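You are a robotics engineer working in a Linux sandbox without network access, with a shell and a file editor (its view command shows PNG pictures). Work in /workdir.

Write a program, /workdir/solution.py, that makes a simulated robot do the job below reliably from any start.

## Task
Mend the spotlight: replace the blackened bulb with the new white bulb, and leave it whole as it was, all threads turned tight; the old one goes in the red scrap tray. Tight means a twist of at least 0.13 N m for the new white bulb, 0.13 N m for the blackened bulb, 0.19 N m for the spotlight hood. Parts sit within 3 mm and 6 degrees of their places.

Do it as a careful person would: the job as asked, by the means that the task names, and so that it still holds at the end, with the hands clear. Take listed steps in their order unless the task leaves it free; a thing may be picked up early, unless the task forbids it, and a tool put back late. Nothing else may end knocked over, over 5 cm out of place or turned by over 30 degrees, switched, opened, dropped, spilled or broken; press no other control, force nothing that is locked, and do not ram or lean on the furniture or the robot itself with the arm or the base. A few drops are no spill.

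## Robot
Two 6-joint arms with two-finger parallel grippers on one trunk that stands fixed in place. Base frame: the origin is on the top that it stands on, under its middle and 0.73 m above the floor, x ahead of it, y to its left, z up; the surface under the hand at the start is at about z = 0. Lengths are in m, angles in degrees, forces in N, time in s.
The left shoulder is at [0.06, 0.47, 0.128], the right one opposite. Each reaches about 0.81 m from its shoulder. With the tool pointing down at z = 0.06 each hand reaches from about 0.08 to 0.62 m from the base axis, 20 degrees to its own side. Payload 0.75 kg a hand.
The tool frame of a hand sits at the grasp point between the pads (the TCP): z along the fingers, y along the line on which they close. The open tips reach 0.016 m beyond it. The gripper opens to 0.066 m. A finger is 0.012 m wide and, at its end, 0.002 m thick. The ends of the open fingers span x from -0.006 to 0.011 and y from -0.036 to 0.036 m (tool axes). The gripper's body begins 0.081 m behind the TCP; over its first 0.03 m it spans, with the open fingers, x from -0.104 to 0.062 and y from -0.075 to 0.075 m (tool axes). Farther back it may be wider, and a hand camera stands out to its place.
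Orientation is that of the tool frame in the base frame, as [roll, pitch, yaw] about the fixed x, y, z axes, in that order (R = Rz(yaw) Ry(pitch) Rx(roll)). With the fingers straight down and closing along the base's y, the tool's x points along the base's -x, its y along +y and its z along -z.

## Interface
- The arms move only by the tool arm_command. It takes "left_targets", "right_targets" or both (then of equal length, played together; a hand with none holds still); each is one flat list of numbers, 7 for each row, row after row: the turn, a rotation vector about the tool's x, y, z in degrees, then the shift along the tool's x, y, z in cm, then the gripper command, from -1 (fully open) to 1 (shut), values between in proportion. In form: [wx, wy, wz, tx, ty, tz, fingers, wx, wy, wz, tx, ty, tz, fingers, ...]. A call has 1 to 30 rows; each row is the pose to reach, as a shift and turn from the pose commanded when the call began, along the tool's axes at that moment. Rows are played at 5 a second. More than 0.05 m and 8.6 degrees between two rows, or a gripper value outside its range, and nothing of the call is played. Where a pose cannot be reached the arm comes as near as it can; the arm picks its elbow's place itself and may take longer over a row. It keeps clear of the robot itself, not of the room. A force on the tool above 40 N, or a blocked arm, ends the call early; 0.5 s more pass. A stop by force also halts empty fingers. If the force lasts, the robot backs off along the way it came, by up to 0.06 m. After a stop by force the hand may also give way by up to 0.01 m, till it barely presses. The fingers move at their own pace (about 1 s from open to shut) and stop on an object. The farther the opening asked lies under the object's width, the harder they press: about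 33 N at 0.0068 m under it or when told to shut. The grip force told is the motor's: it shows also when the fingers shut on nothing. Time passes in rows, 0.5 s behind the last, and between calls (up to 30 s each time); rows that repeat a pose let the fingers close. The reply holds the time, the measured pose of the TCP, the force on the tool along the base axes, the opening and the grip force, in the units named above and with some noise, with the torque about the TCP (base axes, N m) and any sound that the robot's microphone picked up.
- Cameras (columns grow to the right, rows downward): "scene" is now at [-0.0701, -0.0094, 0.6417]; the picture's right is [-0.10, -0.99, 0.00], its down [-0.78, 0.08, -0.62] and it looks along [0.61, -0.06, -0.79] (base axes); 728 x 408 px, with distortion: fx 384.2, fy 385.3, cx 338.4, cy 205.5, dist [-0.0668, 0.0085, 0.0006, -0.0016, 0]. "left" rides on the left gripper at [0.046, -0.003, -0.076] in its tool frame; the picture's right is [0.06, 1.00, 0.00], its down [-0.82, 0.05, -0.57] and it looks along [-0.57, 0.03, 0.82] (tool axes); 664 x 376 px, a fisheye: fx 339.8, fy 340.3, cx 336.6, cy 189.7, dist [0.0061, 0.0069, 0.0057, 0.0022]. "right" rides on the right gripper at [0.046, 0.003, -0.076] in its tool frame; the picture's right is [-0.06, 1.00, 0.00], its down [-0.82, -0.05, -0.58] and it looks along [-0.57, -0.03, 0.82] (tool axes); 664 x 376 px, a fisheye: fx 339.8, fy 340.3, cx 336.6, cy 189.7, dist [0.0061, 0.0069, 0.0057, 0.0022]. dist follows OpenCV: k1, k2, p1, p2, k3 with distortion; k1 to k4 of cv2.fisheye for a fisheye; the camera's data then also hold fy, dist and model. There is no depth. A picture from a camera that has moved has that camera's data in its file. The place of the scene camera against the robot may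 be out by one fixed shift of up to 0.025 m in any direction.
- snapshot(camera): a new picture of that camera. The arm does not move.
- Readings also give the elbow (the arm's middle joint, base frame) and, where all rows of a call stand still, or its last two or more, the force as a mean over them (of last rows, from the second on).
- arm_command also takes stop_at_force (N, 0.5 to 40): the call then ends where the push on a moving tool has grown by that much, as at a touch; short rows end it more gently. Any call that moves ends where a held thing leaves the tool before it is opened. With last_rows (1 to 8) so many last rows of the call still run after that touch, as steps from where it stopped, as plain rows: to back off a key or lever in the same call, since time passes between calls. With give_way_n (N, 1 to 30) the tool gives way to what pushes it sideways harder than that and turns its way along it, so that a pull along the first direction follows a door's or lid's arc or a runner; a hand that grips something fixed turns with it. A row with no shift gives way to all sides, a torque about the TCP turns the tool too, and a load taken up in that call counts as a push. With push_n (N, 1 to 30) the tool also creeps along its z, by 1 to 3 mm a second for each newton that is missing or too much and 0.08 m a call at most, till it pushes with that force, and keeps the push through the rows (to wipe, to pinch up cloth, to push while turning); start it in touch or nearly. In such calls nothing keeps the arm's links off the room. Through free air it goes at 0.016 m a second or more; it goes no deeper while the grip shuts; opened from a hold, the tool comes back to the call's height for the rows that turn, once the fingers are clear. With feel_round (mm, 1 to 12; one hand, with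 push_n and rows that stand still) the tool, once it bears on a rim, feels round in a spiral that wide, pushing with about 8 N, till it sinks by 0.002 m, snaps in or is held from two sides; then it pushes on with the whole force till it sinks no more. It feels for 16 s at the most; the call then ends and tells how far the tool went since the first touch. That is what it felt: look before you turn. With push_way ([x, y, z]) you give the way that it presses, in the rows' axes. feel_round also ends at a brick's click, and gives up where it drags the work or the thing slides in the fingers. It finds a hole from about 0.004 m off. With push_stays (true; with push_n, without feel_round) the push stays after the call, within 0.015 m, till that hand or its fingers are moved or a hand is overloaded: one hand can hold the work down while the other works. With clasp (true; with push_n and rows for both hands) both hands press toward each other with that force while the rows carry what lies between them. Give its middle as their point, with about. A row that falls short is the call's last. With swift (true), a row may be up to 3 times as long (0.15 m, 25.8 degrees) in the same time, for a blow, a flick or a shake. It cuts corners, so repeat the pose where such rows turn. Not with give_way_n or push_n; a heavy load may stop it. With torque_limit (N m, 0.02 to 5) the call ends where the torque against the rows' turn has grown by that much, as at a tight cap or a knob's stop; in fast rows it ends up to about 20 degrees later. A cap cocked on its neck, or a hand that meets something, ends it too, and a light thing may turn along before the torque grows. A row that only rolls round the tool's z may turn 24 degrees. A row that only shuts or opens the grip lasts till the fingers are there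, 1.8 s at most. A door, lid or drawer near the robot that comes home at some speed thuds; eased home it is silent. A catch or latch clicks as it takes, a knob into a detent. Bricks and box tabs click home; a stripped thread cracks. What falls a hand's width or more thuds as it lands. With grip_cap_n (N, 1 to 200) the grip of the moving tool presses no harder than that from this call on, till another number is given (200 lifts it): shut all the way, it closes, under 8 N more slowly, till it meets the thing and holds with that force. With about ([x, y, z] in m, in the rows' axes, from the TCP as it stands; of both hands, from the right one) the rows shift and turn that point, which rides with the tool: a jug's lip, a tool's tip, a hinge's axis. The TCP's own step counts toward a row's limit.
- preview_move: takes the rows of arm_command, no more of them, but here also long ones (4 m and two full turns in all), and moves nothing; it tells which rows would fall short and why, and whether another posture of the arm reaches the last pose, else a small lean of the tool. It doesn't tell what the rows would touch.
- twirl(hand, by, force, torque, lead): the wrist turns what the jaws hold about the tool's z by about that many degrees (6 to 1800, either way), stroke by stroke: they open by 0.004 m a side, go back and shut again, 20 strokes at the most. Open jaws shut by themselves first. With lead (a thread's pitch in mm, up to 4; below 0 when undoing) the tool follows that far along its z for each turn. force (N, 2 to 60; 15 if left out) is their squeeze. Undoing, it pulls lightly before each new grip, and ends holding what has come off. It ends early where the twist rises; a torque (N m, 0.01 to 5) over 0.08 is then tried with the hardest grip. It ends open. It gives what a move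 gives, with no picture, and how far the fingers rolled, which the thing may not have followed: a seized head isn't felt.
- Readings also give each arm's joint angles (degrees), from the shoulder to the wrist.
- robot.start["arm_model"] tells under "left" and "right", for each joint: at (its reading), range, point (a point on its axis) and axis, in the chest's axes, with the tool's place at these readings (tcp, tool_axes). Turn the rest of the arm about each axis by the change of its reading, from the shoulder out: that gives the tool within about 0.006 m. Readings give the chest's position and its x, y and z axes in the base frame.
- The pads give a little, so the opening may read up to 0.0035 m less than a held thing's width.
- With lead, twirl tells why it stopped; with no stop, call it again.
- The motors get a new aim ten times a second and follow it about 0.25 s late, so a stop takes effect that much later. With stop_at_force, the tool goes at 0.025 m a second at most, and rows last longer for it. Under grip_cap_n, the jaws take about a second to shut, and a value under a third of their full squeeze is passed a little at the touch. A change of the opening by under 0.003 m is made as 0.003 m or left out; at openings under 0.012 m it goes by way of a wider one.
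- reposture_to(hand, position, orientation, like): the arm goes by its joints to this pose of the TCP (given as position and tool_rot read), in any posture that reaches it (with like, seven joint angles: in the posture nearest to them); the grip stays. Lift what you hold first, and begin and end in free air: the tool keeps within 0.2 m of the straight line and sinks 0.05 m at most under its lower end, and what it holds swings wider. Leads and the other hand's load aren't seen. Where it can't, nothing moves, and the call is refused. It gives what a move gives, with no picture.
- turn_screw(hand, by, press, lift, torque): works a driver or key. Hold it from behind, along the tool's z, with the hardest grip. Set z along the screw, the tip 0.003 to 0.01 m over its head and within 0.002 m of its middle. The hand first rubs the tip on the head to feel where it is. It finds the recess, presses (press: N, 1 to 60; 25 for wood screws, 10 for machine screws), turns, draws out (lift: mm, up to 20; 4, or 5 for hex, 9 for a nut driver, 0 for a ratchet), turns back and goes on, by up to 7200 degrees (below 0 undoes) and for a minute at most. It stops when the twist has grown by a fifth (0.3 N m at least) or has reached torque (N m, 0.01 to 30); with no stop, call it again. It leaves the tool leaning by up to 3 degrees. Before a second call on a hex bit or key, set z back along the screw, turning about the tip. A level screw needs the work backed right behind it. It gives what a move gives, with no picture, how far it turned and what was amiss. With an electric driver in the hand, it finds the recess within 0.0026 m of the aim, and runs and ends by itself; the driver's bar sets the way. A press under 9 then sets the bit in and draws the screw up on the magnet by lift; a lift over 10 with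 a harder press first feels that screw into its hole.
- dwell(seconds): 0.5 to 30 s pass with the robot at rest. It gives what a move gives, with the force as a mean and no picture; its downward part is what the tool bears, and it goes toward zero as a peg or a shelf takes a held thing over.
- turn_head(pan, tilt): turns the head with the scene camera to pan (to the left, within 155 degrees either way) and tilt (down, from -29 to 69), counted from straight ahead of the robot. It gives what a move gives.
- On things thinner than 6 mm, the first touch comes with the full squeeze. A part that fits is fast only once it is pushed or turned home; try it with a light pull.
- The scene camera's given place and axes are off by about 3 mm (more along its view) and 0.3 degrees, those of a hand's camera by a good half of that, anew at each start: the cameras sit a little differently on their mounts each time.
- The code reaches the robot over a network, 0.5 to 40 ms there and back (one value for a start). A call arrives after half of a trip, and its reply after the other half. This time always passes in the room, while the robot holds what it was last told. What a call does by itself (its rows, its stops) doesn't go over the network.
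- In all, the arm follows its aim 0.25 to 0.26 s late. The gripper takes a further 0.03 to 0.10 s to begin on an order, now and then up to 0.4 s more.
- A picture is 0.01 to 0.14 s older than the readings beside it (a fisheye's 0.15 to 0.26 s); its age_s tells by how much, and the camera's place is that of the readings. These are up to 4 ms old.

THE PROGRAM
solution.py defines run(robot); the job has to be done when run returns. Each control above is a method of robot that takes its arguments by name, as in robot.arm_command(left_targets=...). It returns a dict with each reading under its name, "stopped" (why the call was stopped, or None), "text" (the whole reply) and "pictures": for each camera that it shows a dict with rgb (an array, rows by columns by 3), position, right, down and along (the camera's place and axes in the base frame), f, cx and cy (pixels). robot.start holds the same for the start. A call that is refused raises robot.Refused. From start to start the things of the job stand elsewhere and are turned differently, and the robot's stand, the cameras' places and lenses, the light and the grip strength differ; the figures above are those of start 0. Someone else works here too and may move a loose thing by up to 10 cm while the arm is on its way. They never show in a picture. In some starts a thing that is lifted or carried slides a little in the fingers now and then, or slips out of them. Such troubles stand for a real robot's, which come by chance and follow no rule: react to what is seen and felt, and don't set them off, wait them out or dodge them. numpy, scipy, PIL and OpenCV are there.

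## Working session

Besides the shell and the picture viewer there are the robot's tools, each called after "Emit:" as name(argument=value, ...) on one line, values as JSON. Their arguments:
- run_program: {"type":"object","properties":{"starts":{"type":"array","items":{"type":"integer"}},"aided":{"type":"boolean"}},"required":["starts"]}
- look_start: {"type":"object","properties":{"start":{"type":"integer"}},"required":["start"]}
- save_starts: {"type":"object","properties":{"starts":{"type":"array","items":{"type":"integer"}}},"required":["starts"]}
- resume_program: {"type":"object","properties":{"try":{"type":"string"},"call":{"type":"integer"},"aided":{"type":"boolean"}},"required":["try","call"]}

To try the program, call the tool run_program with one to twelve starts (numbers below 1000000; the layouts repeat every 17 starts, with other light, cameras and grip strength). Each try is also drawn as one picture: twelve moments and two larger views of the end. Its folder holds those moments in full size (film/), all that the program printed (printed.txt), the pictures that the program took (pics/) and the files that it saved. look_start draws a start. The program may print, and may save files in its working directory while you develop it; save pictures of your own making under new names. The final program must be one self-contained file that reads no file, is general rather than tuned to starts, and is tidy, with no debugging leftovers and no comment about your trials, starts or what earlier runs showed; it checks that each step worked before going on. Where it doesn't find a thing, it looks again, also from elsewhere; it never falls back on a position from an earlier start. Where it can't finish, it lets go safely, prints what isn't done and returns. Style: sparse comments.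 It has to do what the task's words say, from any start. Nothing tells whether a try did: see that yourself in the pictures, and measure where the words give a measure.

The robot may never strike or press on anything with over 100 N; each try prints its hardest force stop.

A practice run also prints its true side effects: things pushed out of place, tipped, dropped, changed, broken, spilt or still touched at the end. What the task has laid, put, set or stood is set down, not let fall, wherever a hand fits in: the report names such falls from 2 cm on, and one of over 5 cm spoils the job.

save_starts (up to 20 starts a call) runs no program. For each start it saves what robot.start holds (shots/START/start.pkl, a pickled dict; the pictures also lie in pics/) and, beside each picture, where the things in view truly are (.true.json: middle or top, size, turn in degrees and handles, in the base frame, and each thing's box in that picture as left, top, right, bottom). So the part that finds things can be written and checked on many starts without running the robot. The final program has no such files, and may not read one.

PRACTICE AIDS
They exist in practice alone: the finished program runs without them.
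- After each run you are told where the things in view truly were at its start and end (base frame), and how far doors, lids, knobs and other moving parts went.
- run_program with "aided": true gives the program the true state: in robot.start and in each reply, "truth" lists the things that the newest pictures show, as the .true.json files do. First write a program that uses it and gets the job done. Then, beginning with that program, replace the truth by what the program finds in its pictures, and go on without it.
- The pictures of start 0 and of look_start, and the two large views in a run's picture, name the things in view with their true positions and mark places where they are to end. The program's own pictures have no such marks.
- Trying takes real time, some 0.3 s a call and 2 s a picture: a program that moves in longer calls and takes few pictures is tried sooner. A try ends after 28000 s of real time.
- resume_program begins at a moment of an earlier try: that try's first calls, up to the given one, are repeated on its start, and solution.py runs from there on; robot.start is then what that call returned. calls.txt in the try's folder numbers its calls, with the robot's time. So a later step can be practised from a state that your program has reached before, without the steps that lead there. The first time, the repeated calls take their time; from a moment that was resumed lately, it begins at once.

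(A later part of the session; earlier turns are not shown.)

Emit:
run_program(starts=[52,54,55,56,58,60], aided=true)

```text
start 52: the program ran to its end; ended at 847 s after 612 calls; force stops 0; side effects: none; picture: runs/031_start52/film.png
truly, at the start (base frame, m): swivel spotlight middle [0.165, -0.058, 0.034], turned -90.0 degrees; frosted lens middle [0.12, -0.058, 0.099], turned -90.0 degrees; new white bulb middle [0.215, -0.256, 0.018], turned -43.0 degrees; spotlight hood middle [0.12, -0.058, 0.086], turned -90.0 degrees; dud tray top [0.287, 0.208, 0.004], turned -95.0 degrees; bulb board middle [0.271, -0.258, 0.015], turned -74.0 degrees; red scrap tray middle [0.287, 0.208, 0.015], turned -95.0 degrees; leaflet middle [0.56, 0.023, 0.133], turned -106.0 degrees
truly, at the end (base frame, m): swivel spotlight middle [0.164, -0.056, 0.034], turned -91.0 degrees; reflector collar middle [0.119, -0.055, 0.082], turned -90.0 degrees; frosted lens middle [0.119, -0.055, 0.099], turned -90.0 degrees; new white bulb middle [0.119, -0.056, 0.058], turned -115.0 degrees; spotlight hood middle [0.119, -0.056, 0.086], turned -92.0 degrees; blackened bulb middle [0.28, 0.23, 0.019], turned -77.0 degrees; dud tray top [0.287, 0.208, 0.004], turned -95.0 degrees; yellow napkin middle [0.287, 0.592, 0.023], its own corners [[0.274, 0.602, 0.007], [0.323, 0.527, 0.005], [0.292, 0.556, 0.046], [0.3, 0.644, 0.005]], 15% lying open; white linen tub middle [0.3, 0.595, 0.015], turned -90.0 degrees; bulb board middle [0.271, -0.259, 0.015], turned -74.0 degrees; red scrap tray middle [0.287, 0.208, 0.015], turned -95.0 degrees
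Trying to find the things: the spotlight has been moved
Trying to screw the new bulb in: drop
Trying to screw the new bulb in: the spotlight is not as it was

start 54: the program ran to its end; ended at 888 s after 667 calls; force stops 0; side effects: none; picture: runs/031_start54/film.png
truly, at the start (base frame, m): swivel spotlight middle [0.349, -0.057, 0.034], turned -103.0 degrees; frosted lens middle [0.305, -0.047, 0.099], turned -103.0 degrees; new white bulb middle [0.283, -0.248, 0.023], turned -151.0 degrees; spotlight hood middle [0.305, -0.047, 0.086], turned -103.0 degrees; dud tray top [0.201, 0.15, 0.004], turned -59.0 degrees; bulb board middle [0.257, -0.228, 0.015], turned -79.0 degrees; red scrap tray middle [0.201, 0.15, 0.015], turned -59.0 degrees; leaflet middle [0.602, -0.034, 0.133], turned -90.0 degrees
truly, at the end (base frame, m): swivel spotlight middle [0.348, -0.057, 0.034], turned -103.0 degrees; frosted lens middle [0.304, -0.048, 0.099], turned -104.0 degrees; new white bulb middle [0.304, -0.047, 0.058], turned 57.0 degrees; spotlight hood middle [0.304, -0.047, 0.086], turned -103.0 degrees; blackened bulb middle [0.195, 0.155, 0.019], turned -35.0 degrees; dud tray top [0.201, 0.151, 0.004], turned -59.0 degrees; yellow napkin middle [0.287, 0.592, 0.023], its own corners [[0.274, 0.602, 0.007], [0.323, 0.527, 0.005], [0.292, 0.556, 0.046], [0.3, 0.644, 0.005]], 15% lying open; white linen tub middle [0.3, 0.595, 0.015], turned -90.0 degrees; bulb board middle [0.257, -0.229, 0.015], turned -79.0 degrees; red scrap tray middle [0.201, 0.151, 0.015], turned -59.0 degrees
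Trying to find the things: the spotlight has been moved
Trying to put the blackened bulb in the tray: the tray has been moved
Trying to screw the new bulb in: the new bulb is not where it was
Trying to screw the new bulb in: drop

start 55: the program ran to its end; ended at 1136 s after 777 calls; force stops 0; side effects: none; picture: runs/031_start55/film.png
truly, at the start (base frame, m): swivel spotlight middle [0.16, 0.169, 0.034], turned -112.0 degrees; frosted lens middle [0.118, 0.186, 0.099], turned -112.0 degrees; new white bulb middle [0.289, -0.043, 0.023], turned 82.0 degrees; spotlight hood middle [0.118, 0.186, 0.086], turned -112.0 degrees; dud tray top [0.272, 0.414, 0.004], turned -72.0 degrees; red scrap tray middle [0.272, 0.414, 0.015], turned -72.0 degrees
truly, at the end (base frame, m): swivel spotlight middle [0.16, 0.17, 0.034], turned -112.0 degrees; reflector collar middle [0.134, 0.34, 0.014], turned 15.0 degrees; frosted lens middle [0.132, 0.343, 0.035], turned 5.0 degrees; new white bulb middle [0.118, 0.187, 0.058], turned -71.0 degrees; spotlight hood middle [0.322, 0.091, 0.026], turned -84.0 degrees; blackened bulb middle [0.276, 0.402, 0.019], turned 90.0 degrees; dud tray top [0.272, 0.414, 0.004], turned -72.0 degrees; red scrap tray middle [0.272, 0.414, 0.015], turned -72.0 degrees; yellow napkin middle [0.287, 0.792, 0.023], its own corners [[0.274, 0.802, 0.007], [0.323, 0.727, 0.005], [0.292, 0.756, 0.046], [0.3, 0.844, 0.005]], 15% lying open; white linen tub middle [0.3, 0.795, 0.015], turned -90.0 degrees
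Trying to find the things: the right camera does not show the spotlight
Trying to put the blackened bulb in the tray: the spotlight is not as it was
Trying to put the blackened bulb in the tray: the tray has been moved
Trying to put the blackened bulb in the tray: the blackened bulb is not where it was
Trying to put the lens back: the spotlight is not where it was
Trying to put the lens back: drop
Trying to put the lens back: the lens is not where it was
Trying to put the lens back: the lens is not where it was
Trying to put the lens back: the lens is not where it was
Trying to put the lens back: the lens is not where it was
Not done: put the lens back, screw the hood on, clear the hands

start 56: the program ran to its end; ended at 840 s after 614 calls; force stops 0; side effects: none; picture: runs/031_start56/film.png
truly, at the start (base frame, m): swivel spotlight middle [0.311, -0.023, 0.034], turned -96.0 degrees; frosted lens middle [0.266, -0.019, 0.099], turned -96.0 degrees; new white bulb middle [0.301, -0.199, 0.015], turned -110.0 degrees; spotlight hood middle [0.266, -0.019, 0.086], turned -96.0 degrees; dud tray top [0.288, 0.179, 0.004], turned -70.0 degrees; bulb board middle [0.208, -0.236, 0.015], turned -69.0 degrees; red scrap tray middle [0.288, 0.179, 0.015], turned -70.0 degrees; leaflet middle [0.573, -0.023, 0.133], turned -99.0 degrees
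truly, at the end (base frame, m): swivel spotlight middle [0.309, -0.024, 0.034], turned -96.0 degrees; reflector collar middle [0.264, -0.018, 0.082], turned -97.0 degrees; frosted lens middle [0.264, -0.018, 0.099], turned -97.0 degrees; new white bulb middle [0.265, -0.019, 0.058], turned -20.0 degrees; spotlight hood middle [0.265, -0.019, 0.086], turned -115.0 degrees; blackened bulb middle [0.281, 0.183, 0.019], turned -64.0 degrees; dud tray top [0.288, 0.179, 0.004], turned -70.0 degrees; yellow napkin middle [0.287, 0.592, 0.023], its own corners [[0.274, 0.602, 0.007], [0.323, 0.527, 0.005], [0.292, 0.556, 0.046], [0.3, 0.644, 0.005]], 15% lying open; white linen tub middle [0.3, 0.595, 0.015], turned -90.0 degrees; bulb board middle [0.208, -0.236, 0.015], turned -69.0 degrees; red scrap tray middle [0.288, 0.179, 0.015], turned -70.0 degrees
Trying to take off the lens: the right arm does not reach [0.298 0.062 0.142]
Trying to screw the new bulb in: the new bulb is not where it was
Trying to screw the new bulb in: drop
Trying to screw the new bulb in: the spotlight is not as it was
Trying to put the lens back: the lens is not where it was
Trying to screw the hood on: the hood is not where it was

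start 58: the program ran to its end; ended at 783 s after 515 calls; force stops 0; side effects: none; picture: runs/031_start58/film.png
truly, at the start (base frame, m): swivel spotlight middle [0.157, 0.077, 0.034], turned -89.0 degrees; frosted lens middle [0.112, 0.076, 0.099], turned -89.0 degrees; new white bulb middle [0.285, -0.097, 0.023], turned 48.0 degrees; spotlight hood middle [0.112, 0.076, 0.086], turned -89.0 degrees; dud tray top [0.277, 0.296, 0.004], turned -81.0 degrees; bulb board middle [0.278, -0.136, 0.015], turned -108.0 degrees; leaflet middle [0.541, -0.033, 0.133], turned -80.0 degrees; red scrap tray middle [0.277, 0.296, 0.015], turned -81.0 degrees; yellow napkin middle [0.287, 0.692, 0.023], its own corners [[0.274, 0.702, 0.007], [0.323, 0.627, 0.005], [0.292, 0.656, 0.046], [0.3, 0.744, 0.005]], 15% lying open; white linen tub middle [0.3, 0.695, 0.015], turned -90.0 degrees
truly, at the end (base frame, m): swivel spotlight middle [0.156, 0.078, 0.034], turned -89.0 degrees; reflector collar middle [0.331, 0.047, 0.014], turned -55.0 degrees; frosted lens middle [0.331, 0.047, 0.031], turned -55.0 degrees; new white bulb middle [0.149, 0.001, 0.044], turned 43.0 degrees; spotlight hood middle [0.114, 0.249, 0.026], turned -82.0 degrees; blackened bulb middle [0.269, 0.298, 0.019], turned -68.0 degrees; dud tray top [0.277, 0.296, 0.004], turned -81.0 degrees; red scrap tray middle [0.277, 0.296, 0.015], turned -81.0 degrees; yellow napkin middle [0.287, 0.692, 0.023], its own corners [[0.274, 0.702, 0.007], [0.323, 0.627, 0.005], [0.292, 0.656, 0.046], [0.3, 0.744, 0.005]], 15% lying open; white linen tub middle [0.3, 0.695, 0.015], turned -90.0 degrees; bulb board middle [0.278, -0.135, 0.015], turned -108.0 degrees
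Trying to find the things: the spotlight has been moved
Trying to screw the new bulb in: the new bulb cannot be taken
Trying to screw the new bulb in: drop
Trying to screw the new bulb in: the spotlight or the tray is not in sight
Trying to screw the new bulb in: the spotlight or the tray is not in sight
Trying to screw the new bulb in: the new bulb is not where it was
Trying to screw the new bulb in: the spotlight or the tray is not in sight
Not done: screw the new bulb in, put the lens back, screw the hood on, clear the hands

start 60: the program ran to its end; ended at 824 s after 597 calls; force stops 0; side effects: none; picture: runs/031_start60/film.png
truly, at the start (base frame, m): swivel spotlight middle [0.262, 0.09, 0.034], turned -89.0 degrees; frosted lens middle [0.217, 0.089, 0.099], turned -89.0 degrees; new white bulb middle [0.082, -0.048, 0.015], turned 164.0 degrees; spotlight hood middle [0.217, 0.089, 0.086], turned -89.0 degrees; dud tray top [0.162, 0.277, 0.004], turned -113.0 degrees; red scrap tray middle [0.162, 0.277, 0.015], turned -113.0 degrees; leaflet middle [0.496, 0.076, 0.133], turned -91.0 degrees
truly, at the end (base frame, m): swivel spotlight middle [0.261, 0.09, 0.034], turned -89.0 degrees; frosted lens middle [0.217, 0.091, 0.099], turned -91.0 degrees; spotlight hood middle [0.216, 0.09, 0.086], turned -98.0 degrees; blackened bulb middle [0.138, 0.298, 0.019], turned -59.0 degrees; dud tray top [0.162, 0.277, 0.004], turned -113.0 degrees; red scrap tray middle [0.162, 0.277, 0.015], turned -113.0 degrees; yellow napkin middle [0.187, 0.692, 0.023], its own corners [[0.174, 0.702, 0.007], [0.223, 0.627, 0.005], [0.192, 0.656, 0.046], [0.2, 0.744, 0.005]], 15% lying open; white linen tub middle [0.2, 0.695, 0.015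], turned -90.0 degrees
Trying to find the things: the spotlight has been moved
Trying to screw the new bulb in: the right arm does not reach [ 0.131 -0.091  0.17 ]
Trying to screw the new bulb in: drop
Trying to screw the new bulb in: the spotlight is not as it was
Trying to screw the hood on: the spotlight is not as it was
```

```bash
cd /workdir && cat build.sh && wc -l src/*.py && ls dev runs | head -150
```

```text
#!/bin/bash
# dev build: build.sh [extra file];  final: build.sh final
cd /workdir
if [ "$1" = final ]; then cat src/*.py | grep -v '# DEV$' > solution.py
else cat src/*.py $@ dev/rec.py > solution.py; fi
python -m py_compile solution.py && wc -l solution.py; rm -rf __pycache__
  151 src/10_geometry.py
  231 src/20_view.py
  157 src/30_shapes.py
  118 src/35_survey.py
  207 src/40_arm.py
  628 src/50_job.py
 1492 total
dev:
a1.py
a2.py
a3.py
a4.py
a5.py
arm0.py
b1.py
b2.py
b3.py
b4.py
b5.py
b6.py
b7.py
base.py
c1.py
c2.py
c3.py
c4.py
c5.py
cam.py
d1.py
d2.py
d3.py
d4.py
e1.py
e2.py
e3.py
e4.py
e5.py
e6.py
e7.py
e8.py
e9.py
ed.py
findtest.py
fit0.py
fits.py
inject.py
layouts.pkl
lib.py
mont.py
moved.py
part.sh
pp.sh
rec.py
replay.py
shift.py
sum.sh
tools.py
v.py
x1.py
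x2.py
x3.py
x4.py
x5.py

runs:
002_start1
003_start0
004_start0
005_start0
006_start0
007_start0
008_start0
009_start0
010_start0
011_start0
013_start0
014_start0
015_start1
015_start11
015_start12
015_start14
015_start15
015_start3
015_start4
015_start7
015_start8
015_start9
016_start1
016_start11
016_start3
016_start8
017_start0
018_start0
018_start1
018_start10
018_start5
019_start5
019_start6
020_start0
020_start10
020_start5
021_start1
021_start10
021_start5
022_start10
023_start1
023_start10
023_start5
023_start6
024_start0
024_start1
024_start2
024_start3
024_start4
024_start6
024_start7
024_start8
025_start11
025_start12
025_start13
025_start14
025_start9
026_start11
026_start12
026_start13
026_start14
026_start15
026_start9
027_start15
028_start0
028_start11
028_start13
028_start14
028_start15
028_start4
029_start40
029_start41
029_start42
029_start43
029_start44
029_start45
029_start46
029_start47
029_start48
029_start49
029_start50
029_start51
030_start52
030_start53
030_start54
030_start55
030_start56
030_start57
030_start58
030_start59
031_start52
031_start54
```

```bash
cd /workdir && cat src/10_geometry.py src/20_view.py src/30_shapes.py
```

```text
from collections import namedtuple
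from itertools import product

import cv2
import numpy as np
from scipy import ndimage
from scipy.spatial.transform import Rotation

X, Y, Z = np.eye(3)
norm = np.linalg.norm


class Trouble(Exception):
    """A step did not come out as it should."""


def unit(v):
    return v / np.maximum(norm(v, axis=-1, keepdims=True), 1e-12)


def turn(vector):
    return cv2.Rodrigues(np.radians(np.asarray(vector, float)))[0]


def turn_vector(R):
    return Rotation.from_matrix(R).as_rotvec(degrees=True)


def angle(a, b):
    return np.degrees(np.arctan2(norm(np.cross(a, b)), a @ b))


def swing(a, b, part=1.0):
    """The shortest turn from direction a toward direction b."""
    return turn(unit(np.cross(a, b)) * angle(a, b) * part)


def heading(yaw):
    return turn(Z * yaw) @ X


def yaw_of(v):
    return np.degrees(np.arctan2(v[1], v[0]))


def level(p, z=0.0):
    return np.array([p[0], p[1], z])


def pointing_down(yaw):
    """Tool orientation with the fingers down and the camera looking toward yaw."""
    return turn(Z * yaw) @ np.diag([-1.0, 1.0, -1.0])


class Pose(namedtuple('Pose', 'p R')):
    def __matmul__(self, other):
        return Pose(self.at(other.p), self.R @ other.R)

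    def at(self, local):
        return np.asarray(local) @ self.R.T + self.p

    def local(self, points):
        return (np.asarray(points) - self.p) @ self.R

    def inverse(self):
        return Pose(-self.p @ self.R, self.R.T)

    def shifted(self, by):
        return Pose(self.p + by, self.R)

    def turned(self, R, about):
        return Pose(about + R @ (self.p - about), R @ self.R)

    def spun(self, by):
        return Pose(self.p, self.R @ turn(Z * by))

    def spun_like(self, other):
        return Pose(self.p, swing(other.axis, self.axis) @ other.R)

    @property
    def axis(self):
        return self.R[:, 2]

    @property
    def yaw(self):
        return yaw_of(self.R[:, 0])


def standing(p, yaw=0.0):
    return Pose(np.array(p, float), turn(Z * yaw))


def leaning(p, along, yaw, tilt):
    """A pose whose axis leans toward yaw and passes through p, that far along it."""
    R = turn(Z * yaw) @ turn(Y * tilt)
    return Pose(p - along * R[:, 2], R)


class Chain:
    """Kinematics of one arm, in its six moving joints."""

    def __init__(self, model, chest):
        self.moving = [i for i, axis in enumerate(model['axis']) if norm(axis) > 0.5]
        self.at = np.array(model['at'])[self.moving]
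        self.range = np.array(model['range'])[self.moving]
        self.point = np.array(model['point'])[self.moving] + chest
        self.axis = unit(np.array(model['axis'])[self.moving])
        self.tcp = np.array(model['tcp']) + chest
        self.tool = Rotation.from_matrix(np.array(model['tool_axes']).T).as_matrix()
        self.shoulder = self.point[1]
        self.sense = np.sign(self.axis[5] @ self.tool[:, 2])

    def frames(self, q):
        R, shift, points, axes = np.eye(3), np.zeros(3), [], []
        for point, axis, change in zip(self.point, self.axis, q - self.at):
            points.append(R @ point + shift)
            axes.append(R @ axis)
            R = R @ turn(axis * change)
            shift = points[-1] - R @ point
        return R @ self.tcp + shift, R @ self.tool, np.array(points), np.array(axes)

    def pose(self, q):
        return Pose(*self.frames(q)[:2])

    def follow(self, p, R, q):
        """Joint angles for a pose, continued from q; None if out of reach."""
        q = np.array(q, float)
        for _ in range(30):
            here, facing, points, axes = self.frames(q)
            miss = np.r_[p - here, np.radians(turn_vector(R @ facing.T))]
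            if np.abs(miss).max() < 1e-5:
                return q
            J = np.hstack([np.cross(axes, here - points), axes]).T
            step = np.degrees(np.linalg.solve(J.T @ J + 1e-6 * np.eye(6), J.T @ miss))
            q += step / max(1, np.abs(step).max() / 25)
        return None

    def solve(self, p, R):
        """Joint angles for a pose, elbow up and well within the limits; else None."""
        to_wrist = p - 0.2 * R[:, 2] - self.shoulder
        if norm(to_wrist) > 0.595 or norm(to_wrist[:2]) < 0.12:
            return None
        q = np.array([yaw_of(to_wrist) * self.axis[0, 2], 0, 90, 0, 90, 0])
        facing = self.pose(q)[1]
        q[5] = self.sense * turn_vector((swing(facing[:, 2], R[:, 2]) @ facing).T @ R)[2]
        q = self.follow(p, R, q)
        if q is None:
            return None
        q[5] = (q[5] + 180) % 360 - 180
        inside = (q > self.range[:, 0] + 5) & (q < self.range[:, 1] - 5)
        return q if inside.all() and q[4] > 15 else None


class View:
    """One picture with its camera. R holds the picture's right, down and along as columns."""

    def __init__(self, picture):
        self.rgb = np.ascontiguousarray(picture['rgb'])
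        self.p = np.array(picture['position'], float)
        self.R = Rotation.from_matrix(np.array([picture['right'], picture['down'], picture['along']]).T).as_matrix()
        self.f = np.array([picture['f'], picture.get('fy', picture['f'])])
        self.c = np.array([picture['cx'], picture['cy']])
        self.dist = np.r_[picture.get('dist', []), np.zeros(5)]
        self.fisheye = picture.get('model') == 'fisheye'
        self.tone = cv2.GaussianBlur(self.rgb @ np.float32([0.7, 0.3, 0]), (0, 0), 0.8)
        self.gradient = np.dstack(np.gradient(self.tone)[::-1])
        self.clear = np.zeros(self.tone.shape, np.float32)
        self.clear[3:-3, 3:-3] = 1

    def pixels(self, local):
        x, y, z = np.moveaxis(local, -1, 0)
        k = self.dist
        if self.fisheye:
            r = np.maximum(np.hypot(x, y), 1e-12)
            a = np.arctan2(r, z)
            gain = a * np.polyval([k[3], k[2], k[1], k[0], 1], a * a) / r
            u, v = x * gain, y * gain
        else:
            x, y = x / np.maximum(z, 1e-3), y / np.maximum(z, 1e-3)
            s = x * x + y * y
            gain = np.polyval([k[4], k[1], k[0], 1], s)
            u = x * gain + 2 * k[2] * x * y + k[3] * (s + 2 * x * x)
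            v = y * gain + 2 * k[3] * x * y + k[2] * (s + 2 * y * y)
        return np.stack([u, v], -1) * self.f + self.c

    def project(self, points):
        return self.pixels((np.asarray(points) - self.p) @ self.R)

    def rays(self, uv):
        uv = np.asarray(uv, float)
        flat = (uv - self.c) / self.f
        for _ in range(10):
            r = norm(flat, axis=-1, keepdims=True)
            parts = (unit(flat) * np.sin(r), np.cos(r)) if self.fisheye else (flat, np.ones_like(r))
            local = np.concatenate(parts, -1)
            flat = flat + (uv - self.pixels(local)) / self.f
        return unit(local) @ self.R.T

    def on_level(self, uv, z):
        rays = self.rays(uv)
        return self.p + rays * (z - self.p[2]) / rays[..., 2:]

    def covered(self, hulls, margin=3):
        """The part of the picture that the hulls of these sets of points cover."""
        mask = np.zeros(self.tone.shape, np.uint8)
        for points in hulls:
            hull = cv2.convexHull(self.project(points).round().astype(np.int32))
            cv2.fillConvexPoly(mask, hull, 1)
            cv2.polylines(mask, [hull], True, 1, 2 * margin)
        return mask > 0

    def blank(self, *hulls):
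        self.clear[self.covered(hulls)] = 0

    def edge_offsets(self, uv, normal, sign, reach):
        """How far along each normal the best edge of that sign lies, and how clear it is (0 to 1)."""
        steps = np.arange(-reach - 1, reach + 1.01, 0.25)
        line = uv[:, None] + steps[:, None] * normal[:, None]
        beside = normal[:, None, ::-1] * [1, -1]
        profile = np.mean([sample(self.tone, line + k * beside, cv2.INTER_CUBIC) for k in (-1, 0, 1)], 0)
        slope, steps = signed(profile[:, 4:] - profile[:, :-4], sign[:, None]), steps[3:-3]
        peaks = slope[:, 1:-1] * ((slope[:, 1:-1] >= slope[:, 2:]) & (slope[:, 1:-1] >= slope[:, :-2]))
        peaks = np.maximum(peaks - 1.5, 0)
        best = (np.sqrt(peaks) * np.exp(-0.5 * (steps / reach) ** 2)).argmax(1)
        strength = peaks[np.arange(len(best)), best]
        facing = (unit(sample(self.gradient, uv + steps[best, None] * normal)) * normal).sum(1)
        return steps[best], strength / np.hypot(strength, 3) * facing ** 4


def sample(image, uv, how=cv2.INTER_LINEAR):
    if not uv.size:
        return np.zeros(uv.shape[:-1] + image.shape[2:])
    flat = np.float32(uv).reshape(-1, uv.shape[-2], 2)
    return cv2.remap(image, flat, None, how, borderMode=cv2.BORDER_REPLICATE).reshape(uv.shape[:-1] + image.shape[2:])


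def signed(slope, sign):
    return np.where(sign == 0, np.abs(slope), slope * sign)


def edges(points, along, across, sign, side=0):
    """Rows of point, direction of the edge, direction across it, the sign of the step in brightness,
    and the side from which the edge shows. 0 stands for either."""
    flags = np.ones((len(points), 1))
    return np.hstack([*np.broadcast_arrays(points, along, across), flags * np.c_[sign], flags * side])


def circle(count):
    a = np.linspace(0, 2 * np.pi, count, endpoint=False)
    return np.c_[np.cos(a), np.sin(a), 0 * a]


def ring(radius, z, sign, side=0, count=48, centre=(0, 0), across=None):
    out = circle(count)
    return edges(level(centre, z) + radius * out, np.cross(Z, out), out if across is None else across, sign, side)


def line(a, b, across, sign, count, side=0):
    a, b = np.array(a, float), np.array(b, float)
    return edges(a + np.linspace(0.05, 0.95, count)[:, None] * (b - a), unit(b - a), across, sign, side)


class Shape:
    """A thing's visible edges, and the profile (radius, z) that is turned about its z axis."""

    def __init__(self, profile, marks, outline=None):
        self.profile, self.marks, self.outline = np.array(profile, float), np.vstack(marks), outline
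        self.radius, self.height = self.profile.max(0)

    def holds(self, points):
        radius = np.interp(points[..., 2], self.profile[:, 1], self.profile[:, 0], 0, 0)
        return norm(points[..., :2], axis=-1) < radius - 0.0003

    def hides(self, points, eye):
        sight = unit(eye - points)
        nearest = -(points[:, :2] * sight[:, :2]).sum(1) / ((sight[:, :2] ** 2).sum(1) + 1e-12)
        levels = (self.profile[:, 1] - points[:, 2:]) / (sight[:, 2:] + 1e-12)
        far = np.clip(np.c_[nearest, levels - 1e-5, levels + 1e-5], 0.001, norm(eye - points, axis=1)[:, None])
        behind = self.holds(points[:, None] + sight[:, None] * far[..., None]).any(1)
        return np.where(self.holds(points), sight[:, 2] < 0.5, behind)

    def contour(self, eye):
        """Where the turned surface grazes the line of sight."""
        run = np.diff(self.profile, axis=0)
        slants = np.arctan2(-run[:, 0], run[:, 1])
        rows = []
        for start, step, slant, onward, sign in zip(self.profile, run, slants, np.r_[slants[1:], 1.5], self.outline):
            if sign is not None:
                rows += [(*(start + unit(step) * s), slant, sign) for s in np.arange(0.0005, norm(step), 0.001)]
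                rows += [(*(start + step), a, sign) for a in np.arange(slant, onward, 0.03)]
        r, z, slant, sign = np.array(rows).T
        cosine = (r - np.tan(slant) * (eye[2] - z)) / max(norm(eye[:2]), 1e-9)
        r, z, slant, sign, cosine = (np.tile(v[np.abs(cosine) < 1], 2) for v in (r, z, slant, sign, cosine))
        a = np.arctan2(eye[1], eye[0]) + np.arccos(cosine) * np.repeat([1, -1], len(r) // 2)
        points = np.c_[r * np.cos(a), r * np.sin(a), z]
        normals = np.c_[np.cos(slant) * np.cos(a), np.cos(slant) * np.sin(a), np.sin(slant)]
        return edges(points, unit(np.cross(normals, eye - points)), normals, sign)

    def seen_from(self, eye):
        found = np.vstack([self.marks, self.contour(eye)]) if self.outline else self.marks
        facing = ((eye - found[:, :3]) * found[:, 6:9]).sum(1) * found[:, 10] >= 0
        return found[facing & ~self.hides(found[:, :3], eye)]

    def hulls(self):
        """The corners of its convex slices."""
        rims = np.array([circle(24) * r + Z * z for r, z in self.profile])
        return np.hstack([rims[:-1], rims[1:]])


def trace(view, shape, pose):
    """A shape's edges in a picture: points in space, pixels, normals in the picture and signs."""
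    found = shape.seen_from(pose.local(view.p))
    cells = np.round(view.project(pose.at(found[:, :3])) / 2.5) @ [1, 4096]
    found = found[np.sort(np.unique(cells, return_index=True)[1])]
    points = pose.at(found[:, :3])
    uv = view.project(points)
    along, across = (view.project(points + 1e-4 * found[:, i:i + 3] @ pose.R.T) - uv for i in (3, 6))
    normal = unit(along[:, ::-1] * [1, -1])
    normal[(normal * across).sum(1) < 0] *= -1
    return points, uv, normal, found[:, 9]


def refine(view, shape, guess, slack, reaches=(6, 4, 3, 2, 2)):
    """Lay a shape's edges on the picture's. slack is how far (m, degrees) the guess may be out.

    Gives the pose and how well the edges agree (0 to 1)."""
    pose, total = guess, np.zeros(6)
    prior = np.diag(np.r_[np.ones(3) * slack[0], np.ones(3) * np.radians(slack[1])] ** -2.0)
    for reach in reaches:
        points, uv, normal, sign = trace(view, shape, pose)
        shown = sample(view.clear, uv) > 0.5
        if shown.sum() < 12:
            return guess, 0.0
        offset, clarity = view.edge_offsets(uv, normal, sign, reach)
        clarity *= shown & (sample(view.clear, uv + offset[:, None] * normal) > 0.5)
        pivot = pose.at(Z * shape.height)
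        pull = np.stack([((view.project(points + 1e-5 * e) - uv) * normal).sum(1) for e in (X, Y, Z)], 1) / 1e-5
        J, step = np.hstack([pull, np.cross(points - pivot, pull)]), np.zeros(6)
        for scale in reach * np.array([1, 0.6, 0.4, 0.25, 0.25, 0.25]):
            weighted = J.T * clarity / (scale ** 2 + (offset - J @ step) ** 2) / 8
            step = np.linalg.solve(weighted @ J + prior, weighted @ offset - prior @ total)
        total += step
        pose = pose.turned(turn(np.degrees(step[3:])), pivot).shifted(step[:3])
    return pose, clarity @ np.exp(-0.5 * (offset - J @ step) ** 2) / max(shown.sum(), 0.3 * len(shown))


def polish(view, shape, fit, slack, rounds=3):
    """Try the fit again from poses around it, to get off a wrong edge."""
    for _ in range(rounds):
        pose, score = fit
        top = pose.at(Z * shape.height)
        seeds = [pose.turned(turn(by * way), top) for by in (6, 13) for way in circle(5) @ pose.R.T]
        seeds += [pose.shifted(k * way) for k in (-1, 1) for way in (0.06 * (top - view.p), 0.003 * pose.axis)]
        fit = max([fit] + [refine(view, shape, seed, slack) for seed in seeds], key=lambda entry: entry[1])
        if fit[1] < score + 0.02:
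            break
    return fit


def sweep(view, shape, guesses, span, count=3):
    """Slide each guess over the level within span; gives the places where the edges agree best."""
    scale = view.f[0] / norm(guesses[0].at(Z * shape.height) - view.p)
    blur = float(np.clip(span * scale / 14, 1.2, 5))
    soft = cv2.GaussianBlur(np.log(view.tone + 30), (0, 0), blur)
    slope = np.dstack(np.gradient(soft)[::-1]) * blur * view.clear[..., None]
    slope /= norm(slope, axis=-1, keepdims=True) + 0.06
    ticks = np.arange(-span, span + 1e-9, 1.3 * blur / scale)
    shifts = np.stack(np.meshgrid(ticks, ticks, [0.0]), -1).reshape(-1, 3)
    ranked = []
    for guess in guesses:
        points, _, normal, sign = (v[::2] for v in trace(view, shape, guess))
        seen = sample(slope, view.project(points + shifts[:, None]))
        stray = np.abs((seen * normal[:, ::-1] * [1, -1]).sum(-1))
        score = (signed((seen * normal).sum(-1), sign) - stray).sum(1) / max(len(points), 1)
        peaks = score == ndimage.maximum_filter(score.reshape(len(ticks), -1), 5).ravel()
        ranked += [(score[i], guess.shifted(shifts[i])) for i in np.flatnonzero(peaks)]
    return [pose for _, pose in sorted(ranked, key=lambda entry: -entry[0])[:count]]


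def locate(view, shape, guesses, span, slack, reaches=(8, 6, 4, 3, 2, 2), count=4):
    fits = [refine(view, shape, seed, slack, reaches) for seed in sweep(view, shape, guesses, span, count)]
    return max(fits, key=lambda fit: fit[1])


def finger_edges(side):
    def at(x, y, z):
        return x, side * (0.033 + y), z
    return np.vstack([line(at(0.0079, 0.0023, 0.0176), at(0.0145, 0.0163, -0.015), X, 1, 16),
                      line(at(0.007, 0, 0.0157), at(-0.0003, 0, 0.0157), Z, 1, 12),
                      line(at(-0.0013, 0, 0.0157), at(-0.0065, 0, -0.015), -X, 1, 16)])


def finger_hull(side, opening):
    tip = np.array([[0.0085, 0, 0.016], [0.0085, 0.003, 0.016], [-0.0013, 0, 0.016], [-0.0013, 0.003, 0.016]])
    root = np.array([[0.026, 0, -0.07], [0.026, 0.04, -0.07], [-0.017, 0, -0.07], [-0.017, 0.04, -0.07]])
    points = np.linspace(tip, root, 30).reshape(-1, 3)
    return (points + Y * opening / 2) * [1, side, 1]


def rectangle(x0, x1, half, z, sign, side):
    corners = np.array([[x0, -half, z], [x1, -half, z], [x1, half, z], [x0, half, z], [x0, -half, z]])
    return np.vstack([line(a, b, np.cross(unit(b - a), Z) - 0.2 * Z, sign, 40, side)
                      for a, b in zip(corners, corners[1:])])


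def hood_rings(z):
    return [ring(0.029, z + 0.051, 0), ring(0.02035, z + 0.051, 0), ring(0.0183, z + 0.0491, 0, -1),
            ring(0.0291, z + 0.04, 1, across=Z), ring(0.0291, z + 0.0196, -1, across=Z)]


def lens_rings(z):
    return [ring(0.0165, z + 0.039, -1, 1), ring(0.0165, z + 0.0352, -1, -1)]


def lens_top(z):
    return lens_rings(z) + [ring(0.0245, z + 0.039, 1, -1), ring(0.0245, z + 0.039, -1, 1), ring(0.0165, z + 0.039, 1, -1)]


def bulb_shape(sign):
    """A bulb whose cap is brighter (1) or darker (-1) than what is around it, and so looks larger or smaller."""
    r = 0.0193 + 0.0002 * sign
    profile = [(0.003, 0.002), (0.0066, 0.0044), (0.0066, 0.019), (0.0068, 0.022), (0.0091, 0.0297), (r, 0.0447),
               (r, 0.0496), (r, 0.0576), (0.0122, 0.0622), (0, 0.064)]
    marks = [ring(r, 0.0496, sign, count=120, across=Z), ring(r, 0.0574, 0, count=40, across=Z)]
    return Shape(profile, marks, [None, 0, None, 0, 0, 0, -sign, -sign, -sign])


def lamp_with(shape, z):
    """The lamp with its uppermost part at that height."""
    if shape is HOOD:
        return Shape([(0.029, 0.01), (0.029, z + HOOD.height)], PLATE + hood_rings(z) + lens_rings(NECK_TOP))
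    if shape is LENS:
        return Shape(BARREL + [(LENS.radius, z + LENS.height)], PLATE + lens_top(z) + [ring(0.0291, 0.0572, 0)])
    marks = shape.marks + np.eye(11)[2] * z
    head = shape.profile[6:] + [0, z]
    return Shape(BARREL + [(shape.radius, NECK_TOP - 0.0004), *head], PLATE + [NECK[:432:3], marks[:120:2]],
                 [None] * 5 + shape.outline[6:])


NECK_TOP = 0.068
HOOD_SEAT, HOOD_PITCH = 0.060, 0.0015
BULB_SEAT, BULB_PITCH = 0.026, 0.00282
TURNS = 3

FINGERS = Shape([(0, 0), (0, 0.01)], [finger_edges(1), finger_edges(-1)])
PLATE = [rectangle(-0.0502, 0.14, 0.08, 0.009, 1, -1), rectangle(-0.0502, 0.14, 0.08, 0.009, -1, 1),
         ring(0.0363, 0.0237, 0, count=40, centre=(0.082, 0))]
BARREL = [(0.029, 0.01), (0.029, 0.057), (0.025, 0.058), (0.025, NECK_TOP - 0.0005)]
NECK = np.vstack([ring(r, z, sign, count=144) for r, z, sign in
                  ((0.0291, 0.0572, 0), (0.0252, 0.0675, 0), (0.0218, 0.0678, 1), (0.021, 0.067, 1))])
OPEN_LAMP = Shape(BARREL, PLATE + [NECK])
HOOD = Shape([(0.029, 0), (0.029, 0.051)], hood_rings(0) + [ring(0.0289, -0.0005, 0), ring(0.0262, -0.0005, 0)], [0])
LENS = Shape([(0.0245, 0), (0.0245, 0.039)],
             lens_top(0) + [ring(0.0245, 0.028, -1, across=Z), ring(0.0245, -1e-4, 0), ring(0.0215, -1e-4, 0)], [0])
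NEW_BULB, OLD_BULB, SHADED_BULB = bulb_shape(1), bulb_shape(-1), bulb_shape(0)
HOLDER = Shape([(0.02, 0.008), (0.02, 0.03)], [ring(0.02, 0.03, -1), ring(0.0075, 0.03, 1, count=16)])
WHOLE_LAMP = lamp_with(HOOD, HOOD_SEAT)
LAMP_BASE = Shape([(0.03, 0.01), (0.03, 0.116)], PLATE)


class Solid(namedtuple('Solid', 'x y half_x half_y radius height')):
    """An upright block with rounded corners."""

    def distance(self, points):
        out = np.abs(points[..., :2] - self[:2]) - self[2:4]
        beside = norm(np.maximum(out, 0), axis=-1) + np.minimum(out.max(-1), 0) - self.radius
        above = points[..., 2] - self.height
        return np.where((beside > 0) & (above > 0), np.hypot(beside, above), np.maximum(beside, above))

    def hull(self):
        rim = circle(24) * self.radius + np.sign(circle(24)) * level(self[2:4]) + level(self)
        return np.vstack([rim, rim + Z * self.height])


PLATE_SOLID = Solid(0.045, 0, 0.095, 0.08, 0, 0.009)
FOOT_SOLIDS = [Solid(0.082, 0, 0, 0, 0.037, 0.024), Solid(0.082, 0, 0.01, 0.065, 0, 0.032),
               Solid(0.055, 0, 0.027, 0, 0.008, 0.046)]
BOARD_SOLID, RING_SOLID = Solid(0, 0, 0, 0, 0.064, 0.008), Solid(0, 0, 0, 0, 0.02, 0.03)
TRAY_FLOOR = Solid(0, 0, 0.07, 0.06, 0, 0.004)
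TRAY_WALLS = [wall for side in (1, -1) for wall in (Solid(side * 0.068, 0, 0, 0.058, 0.002, 0.03),
                                                    Solid(0, side * 0.058, 0.068, 0, 0.002, 0.03))]


def box_points(x0, x1, half, z0, z1):
    return np.stack(np.meshgrid(np.linspace(x0, x1, 9), np.linspace(-half, half, 7), np.linspace(z0, z1, 4)),
                    -1).reshape(-1, 3)


HAND = np.vstack([box_points(-0.04, 0.04, 0.077, -0.075, -0.15), box_points(-0.106, 0.064, 0.035, -0.075, -0.12),
                  box_points(-0.05, 0.05, 0.05, -0.15, -0.27)])


class Part:
    """A round part of the lamp. waist is where along its axis it is gripped, seat its height when it is home.

    rests are the tilts at which it stays on the table, each with the height of the waist."""

    def __init__(self, name, shape, waist, seat, squeeze, pitch=0.0, twist=0.0):
        self.name, self.shape, self.shape_in_hand, self.waist, self.seat = name, shape, shape, waist, seat
        self.squeeze, self.pitch, self.twist = squeeze, pitch, twist
        self.threshold = seat + TURNS * pitch
        self.width = 2 * shape.radius
        self.opening = min(self.width + 0.012, 0.066)
        self.rests = [(0, waist), (90, shape.radius), (180, shape.height - waist)]
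        self.pose, self.proud = None, 0.0

    def grip(self, lean=0.0):
        """Its pose in the tool frame, with its lower end leaning toward the camera."""
        R = turn(Y * lean) @ np.diag([1.0, -1.0, -1.0])
        pad = 0.003 if lean else 0.001
        return Pose(np.array([pad, 0, 0.0105]) - self.waist * R[:, 2], R)

    def shows_whole(self, grip):
        return True

    def resting(self, p, tilt, height):
        return [leaning(level(p, height), self.waist, yaw, tilt) for yaw in range(0, 360, 15 if tilt % 180 else 360)]

    def likely_poses(self, p):
        return [pose for rest in self.rests for pose in self.resting(p, *rest)]

    def solid(self):
        half = self.shape.height / 2
        top = self.pose.at(self.shape.hulls())[..., 2].max()
        return (standing(level(self.pose.at(Z * half)), yaw_of(self.pose.axis)),
                Solid(0, 0, 0.7 * half * norm(self.pose.axis[:2]), 0, self.shape.radius, top))


class Bulb(Part):
    def __init__(self, name, shape):
        super().__init__(name, shape, 0.051, BULB_SEAT, 28, BULB_PITCH, 0.32)
        self.shape_in_hand, self.rests = SHADED_BULB, [(74, 0.02), (54, 0.032)]

    def shows_whole(self, grip):
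        """Whether the hand's camera sees the screw base past the head."""
        return grip.p[0] > 0.015

    def likely_poses(self, p):
        return self.resting(p, 74, 0.02) + self.resting(p, 74, 0.028) + self.resting(p, 0, 0.059)
```

```bash
cd /workdir && cat src/35_survey.py
```

```text
CELL = 0.005
GRID = np.stack(np.meshgrid(np.arange(-0.1, 0.7, CELL), np.arange(-0.8, 0.8, CELL), 0.0, indexing='ij'), -1)[:, :, 0]
IN_REACH = (np.abs(GRID[..., 0] - 0.265) < 0.295) & (np.abs(GRID[..., 1]) < 0.6) & (norm(GRID, axis=-1) > 0.04)


def depth_in(region):
    return CELL * ndimage.distance_transform_edt(region)


def in_grid(values, points):
    index = np.clip(np.round((points[..., :2] - GRID[0, 0, :2]) / CELL), 0, np.array(values.shape) - 1).astype(int)
    return values[index[..., 0], index[..., 1]]


def blobs(mask, least, most):
    count, labels, stats, _ = cv2.connectedComponentsWithStats(mask.astype(np.uint8))
    return [np.argwhere(labels == i)[:, ::-1] for i in range(1, count) if least <= stats[i, cv2.CC_STAT_AREA] <= most]


def best_of(fits, least):
    pose, score = max(fits, key=lambda fit: fit[1], default=(None, 0))
    log('best_of', sorted(np.round([f[1] for f in fits], 2))[::-1][:3])  # DEV
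    return pose if score > least else None


class Survey:
    """The table as the head camera shows it."""

    def __init__(self, view):
        self.view = view
        colour = np.log(cv2.GaussianBlur(np.float32(view.rgb), (0, 0), 1.5) + 4)
        middle = GRID[(np.abs(GRID[..., 0] - 0.25) < 0.17) & (np.abs(GRID[..., 1]) < 0.35)]
        colour -= np.median(sample(colour, view.project(middle)), 0)
        even = np.hypot(*np.gradient(colour.mean(2))) < 0.018
        plain = ndimage.binary_opening(even & (np.ptp(colour, axis=2) < 0.25) & (colour.mean(2) > -0.9), iterations=3)
        labels = ndimage.label(plain)[0]
        self.bare = plain & (np.bincount(labels.ravel()) > 6000)[labels] & (view.clear > 0)
        share = np.float32(self.bare)[..., None] + 1e-4
        colour -= cv2.GaussianBlur(colour * share, (0, 0), 30) / cv2.GaussianBlur(share, (0, 0), 30)[..., None]
        self.light = colour.mean(2)
        self.red, self.blue = colour[..., 0] - colour[..., 1], colour[..., 2] - colour[..., 1]
        self.scarlet = (self.red > 0.5) & (self.blue > -0.25)

    def on_table(self, mask):
        return sample(np.float32(mask), self.view.project(GRID))

    def places(self, mask, least, most, z=0.025):
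        found = [self.view.on_level(blob.mean(0), z) for blob in blobs(mask, least, most)]
        return [p for p in found if in_grid(IN_REACH, p)]

    def lamp(self):
        bluish = (self.blue - self.red > 0.08) & (np.abs(self.light + 0.6) < 0.5) & (self.view.clear > 0)
        share = cv2.GaussianBlur(self.on_table(bluish), (0, 0), 0.045 / CELL)
        peaks = (share == ndimage.maximum_filter(share, 9)) & (share > 0.1) & (GRID[..., 0] > 0)
        fits = []
        for middle in GRID[peaks][np.argsort(-share[peaks])[:3]]:
            guesses = [standing(middle - PLATE_SOLID.x * heading(yaw), yaw) for yaw in range(0, 360, 6)]
            fits.append(locate(self.view, LAMP_BASE, guesses, 0.06, (0.03, 1), count=12))
        return best_of(fits, 0.65)

    def tray(self):
        found = blobs(self.scarlet, 300, np.inf)
        if not found:
            return None
        middle, sides, yaw = cv2.minAreaRect(np.float32(self.view.on_level(max(found, key=len), 0.015)[:, :2]))
        log('tray', np.round(sides, 3))  # DEV
        return standing(level(middle), yaw + 90 * (sides[1] > sides[0])) if min(sides) > 0.1 else None

    def holder(self):
        tops = self.places((self.red > 0.15) & (self.blue < -0.25), 80, 1500, RING_SOLID.height)
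        return best_of([locate(self.view, HOLDER, [standing(level(p))], 0.01, (0.003, 1), (3, 2, 2)) for p in tops], 0.6)

    def unknown(self, hulls):
        """Where the table is neither bare nor under one of the known things, whose hulls are given."""
        return self.on_table(~self.bare & ~self.view.covered(hulls, 6)) > 0.5

    def heights(self, hulls):
        """How high the large unknown things may stand."""
        unknown = self.unknown(hulls)
        return 3 * depth_in(unknown & (depth_in(depth_in(unknown) < 0.06) < 0.075))

    def strays(self, hulls, heights):
        """Places of small unknown things."""
        depth = cv2.GaussianBlur(depth_in(self.unknown(hulls) & (heights == 0)), (0, 0), 1)
        bright = ndimage.binary_opening((np.abs(self.red - self.blue) < 0.25) & (self.light > 0.1))
        found = list(GRID[(depth == ndimage.maximum_filter(depth, 7)) & (depth > 0.016)]) + self.places(bright, 30, 1500)
        return [p for p in found if in_grid(IN_REACH & (heights < 0.06), p)]

    def clutter(self, heights):
        """Places all over whatever is low and not bare table."""
        covered = ndimage.uniform_filter(self.on_table(~self.bare), 8) > 0.3
        return list(GRID[::8, ::8][(covered & IN_REACH & (heights < 0.06))[::8, ::8]])

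    def candidates(self, part, places, near):
        """How a loose part may lie near these places, the likeliest first."""
        fits = [locate(self.view, part.shape, part.likely_poses(p), 0.022, (0.002, 8), (3, 2, 2), 10) for p in places]
        found, waist = [], Z * part.waist
        for pose, score in sorted(fits, key=lambda fit: 0.3 * norm(fit[0].p - near) - fit[1]):
            if score > 0.2 and all(norm(pose.at(waist) - other.at(waist)) > 0.02 for other in found):
                found.append(pose)
                log('candidate', score, pose.at(waist)) if len(found) < 5 else 0  # DEV
        return found

    def tray_moved(self, tray):
        near, at = (self.view.covered([tray.at(Solid(0, 0, 0.07, 0.06, rim, 0.03).hull())]) for rim in (0.1, 0.012))
        log('tray outside', (self.scarlet & near & ~at).sum())  # DEV
        return (self.scarlet & near & ~at).sum() > 150

    def tray_filled(self, tray):
        inside = self.view.covered([tray.at(Solid(0, 0, 0.058, 0.048, 0, 0.002).hull() + 0.022 * Z)], 1)
        log('tray filled', ndimage.binary_opening(inside & ~self.scarlet, iterations=2).sum())  # DEV
        return ndimage.binary_opening(inside & ~self.scarlet, iterations=2).sum() > 50

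    def room(self):
        """The distance from each place on the table to the nearest thing."""
        return depth_in(self.on_table(self.bare) > 0.5)
```

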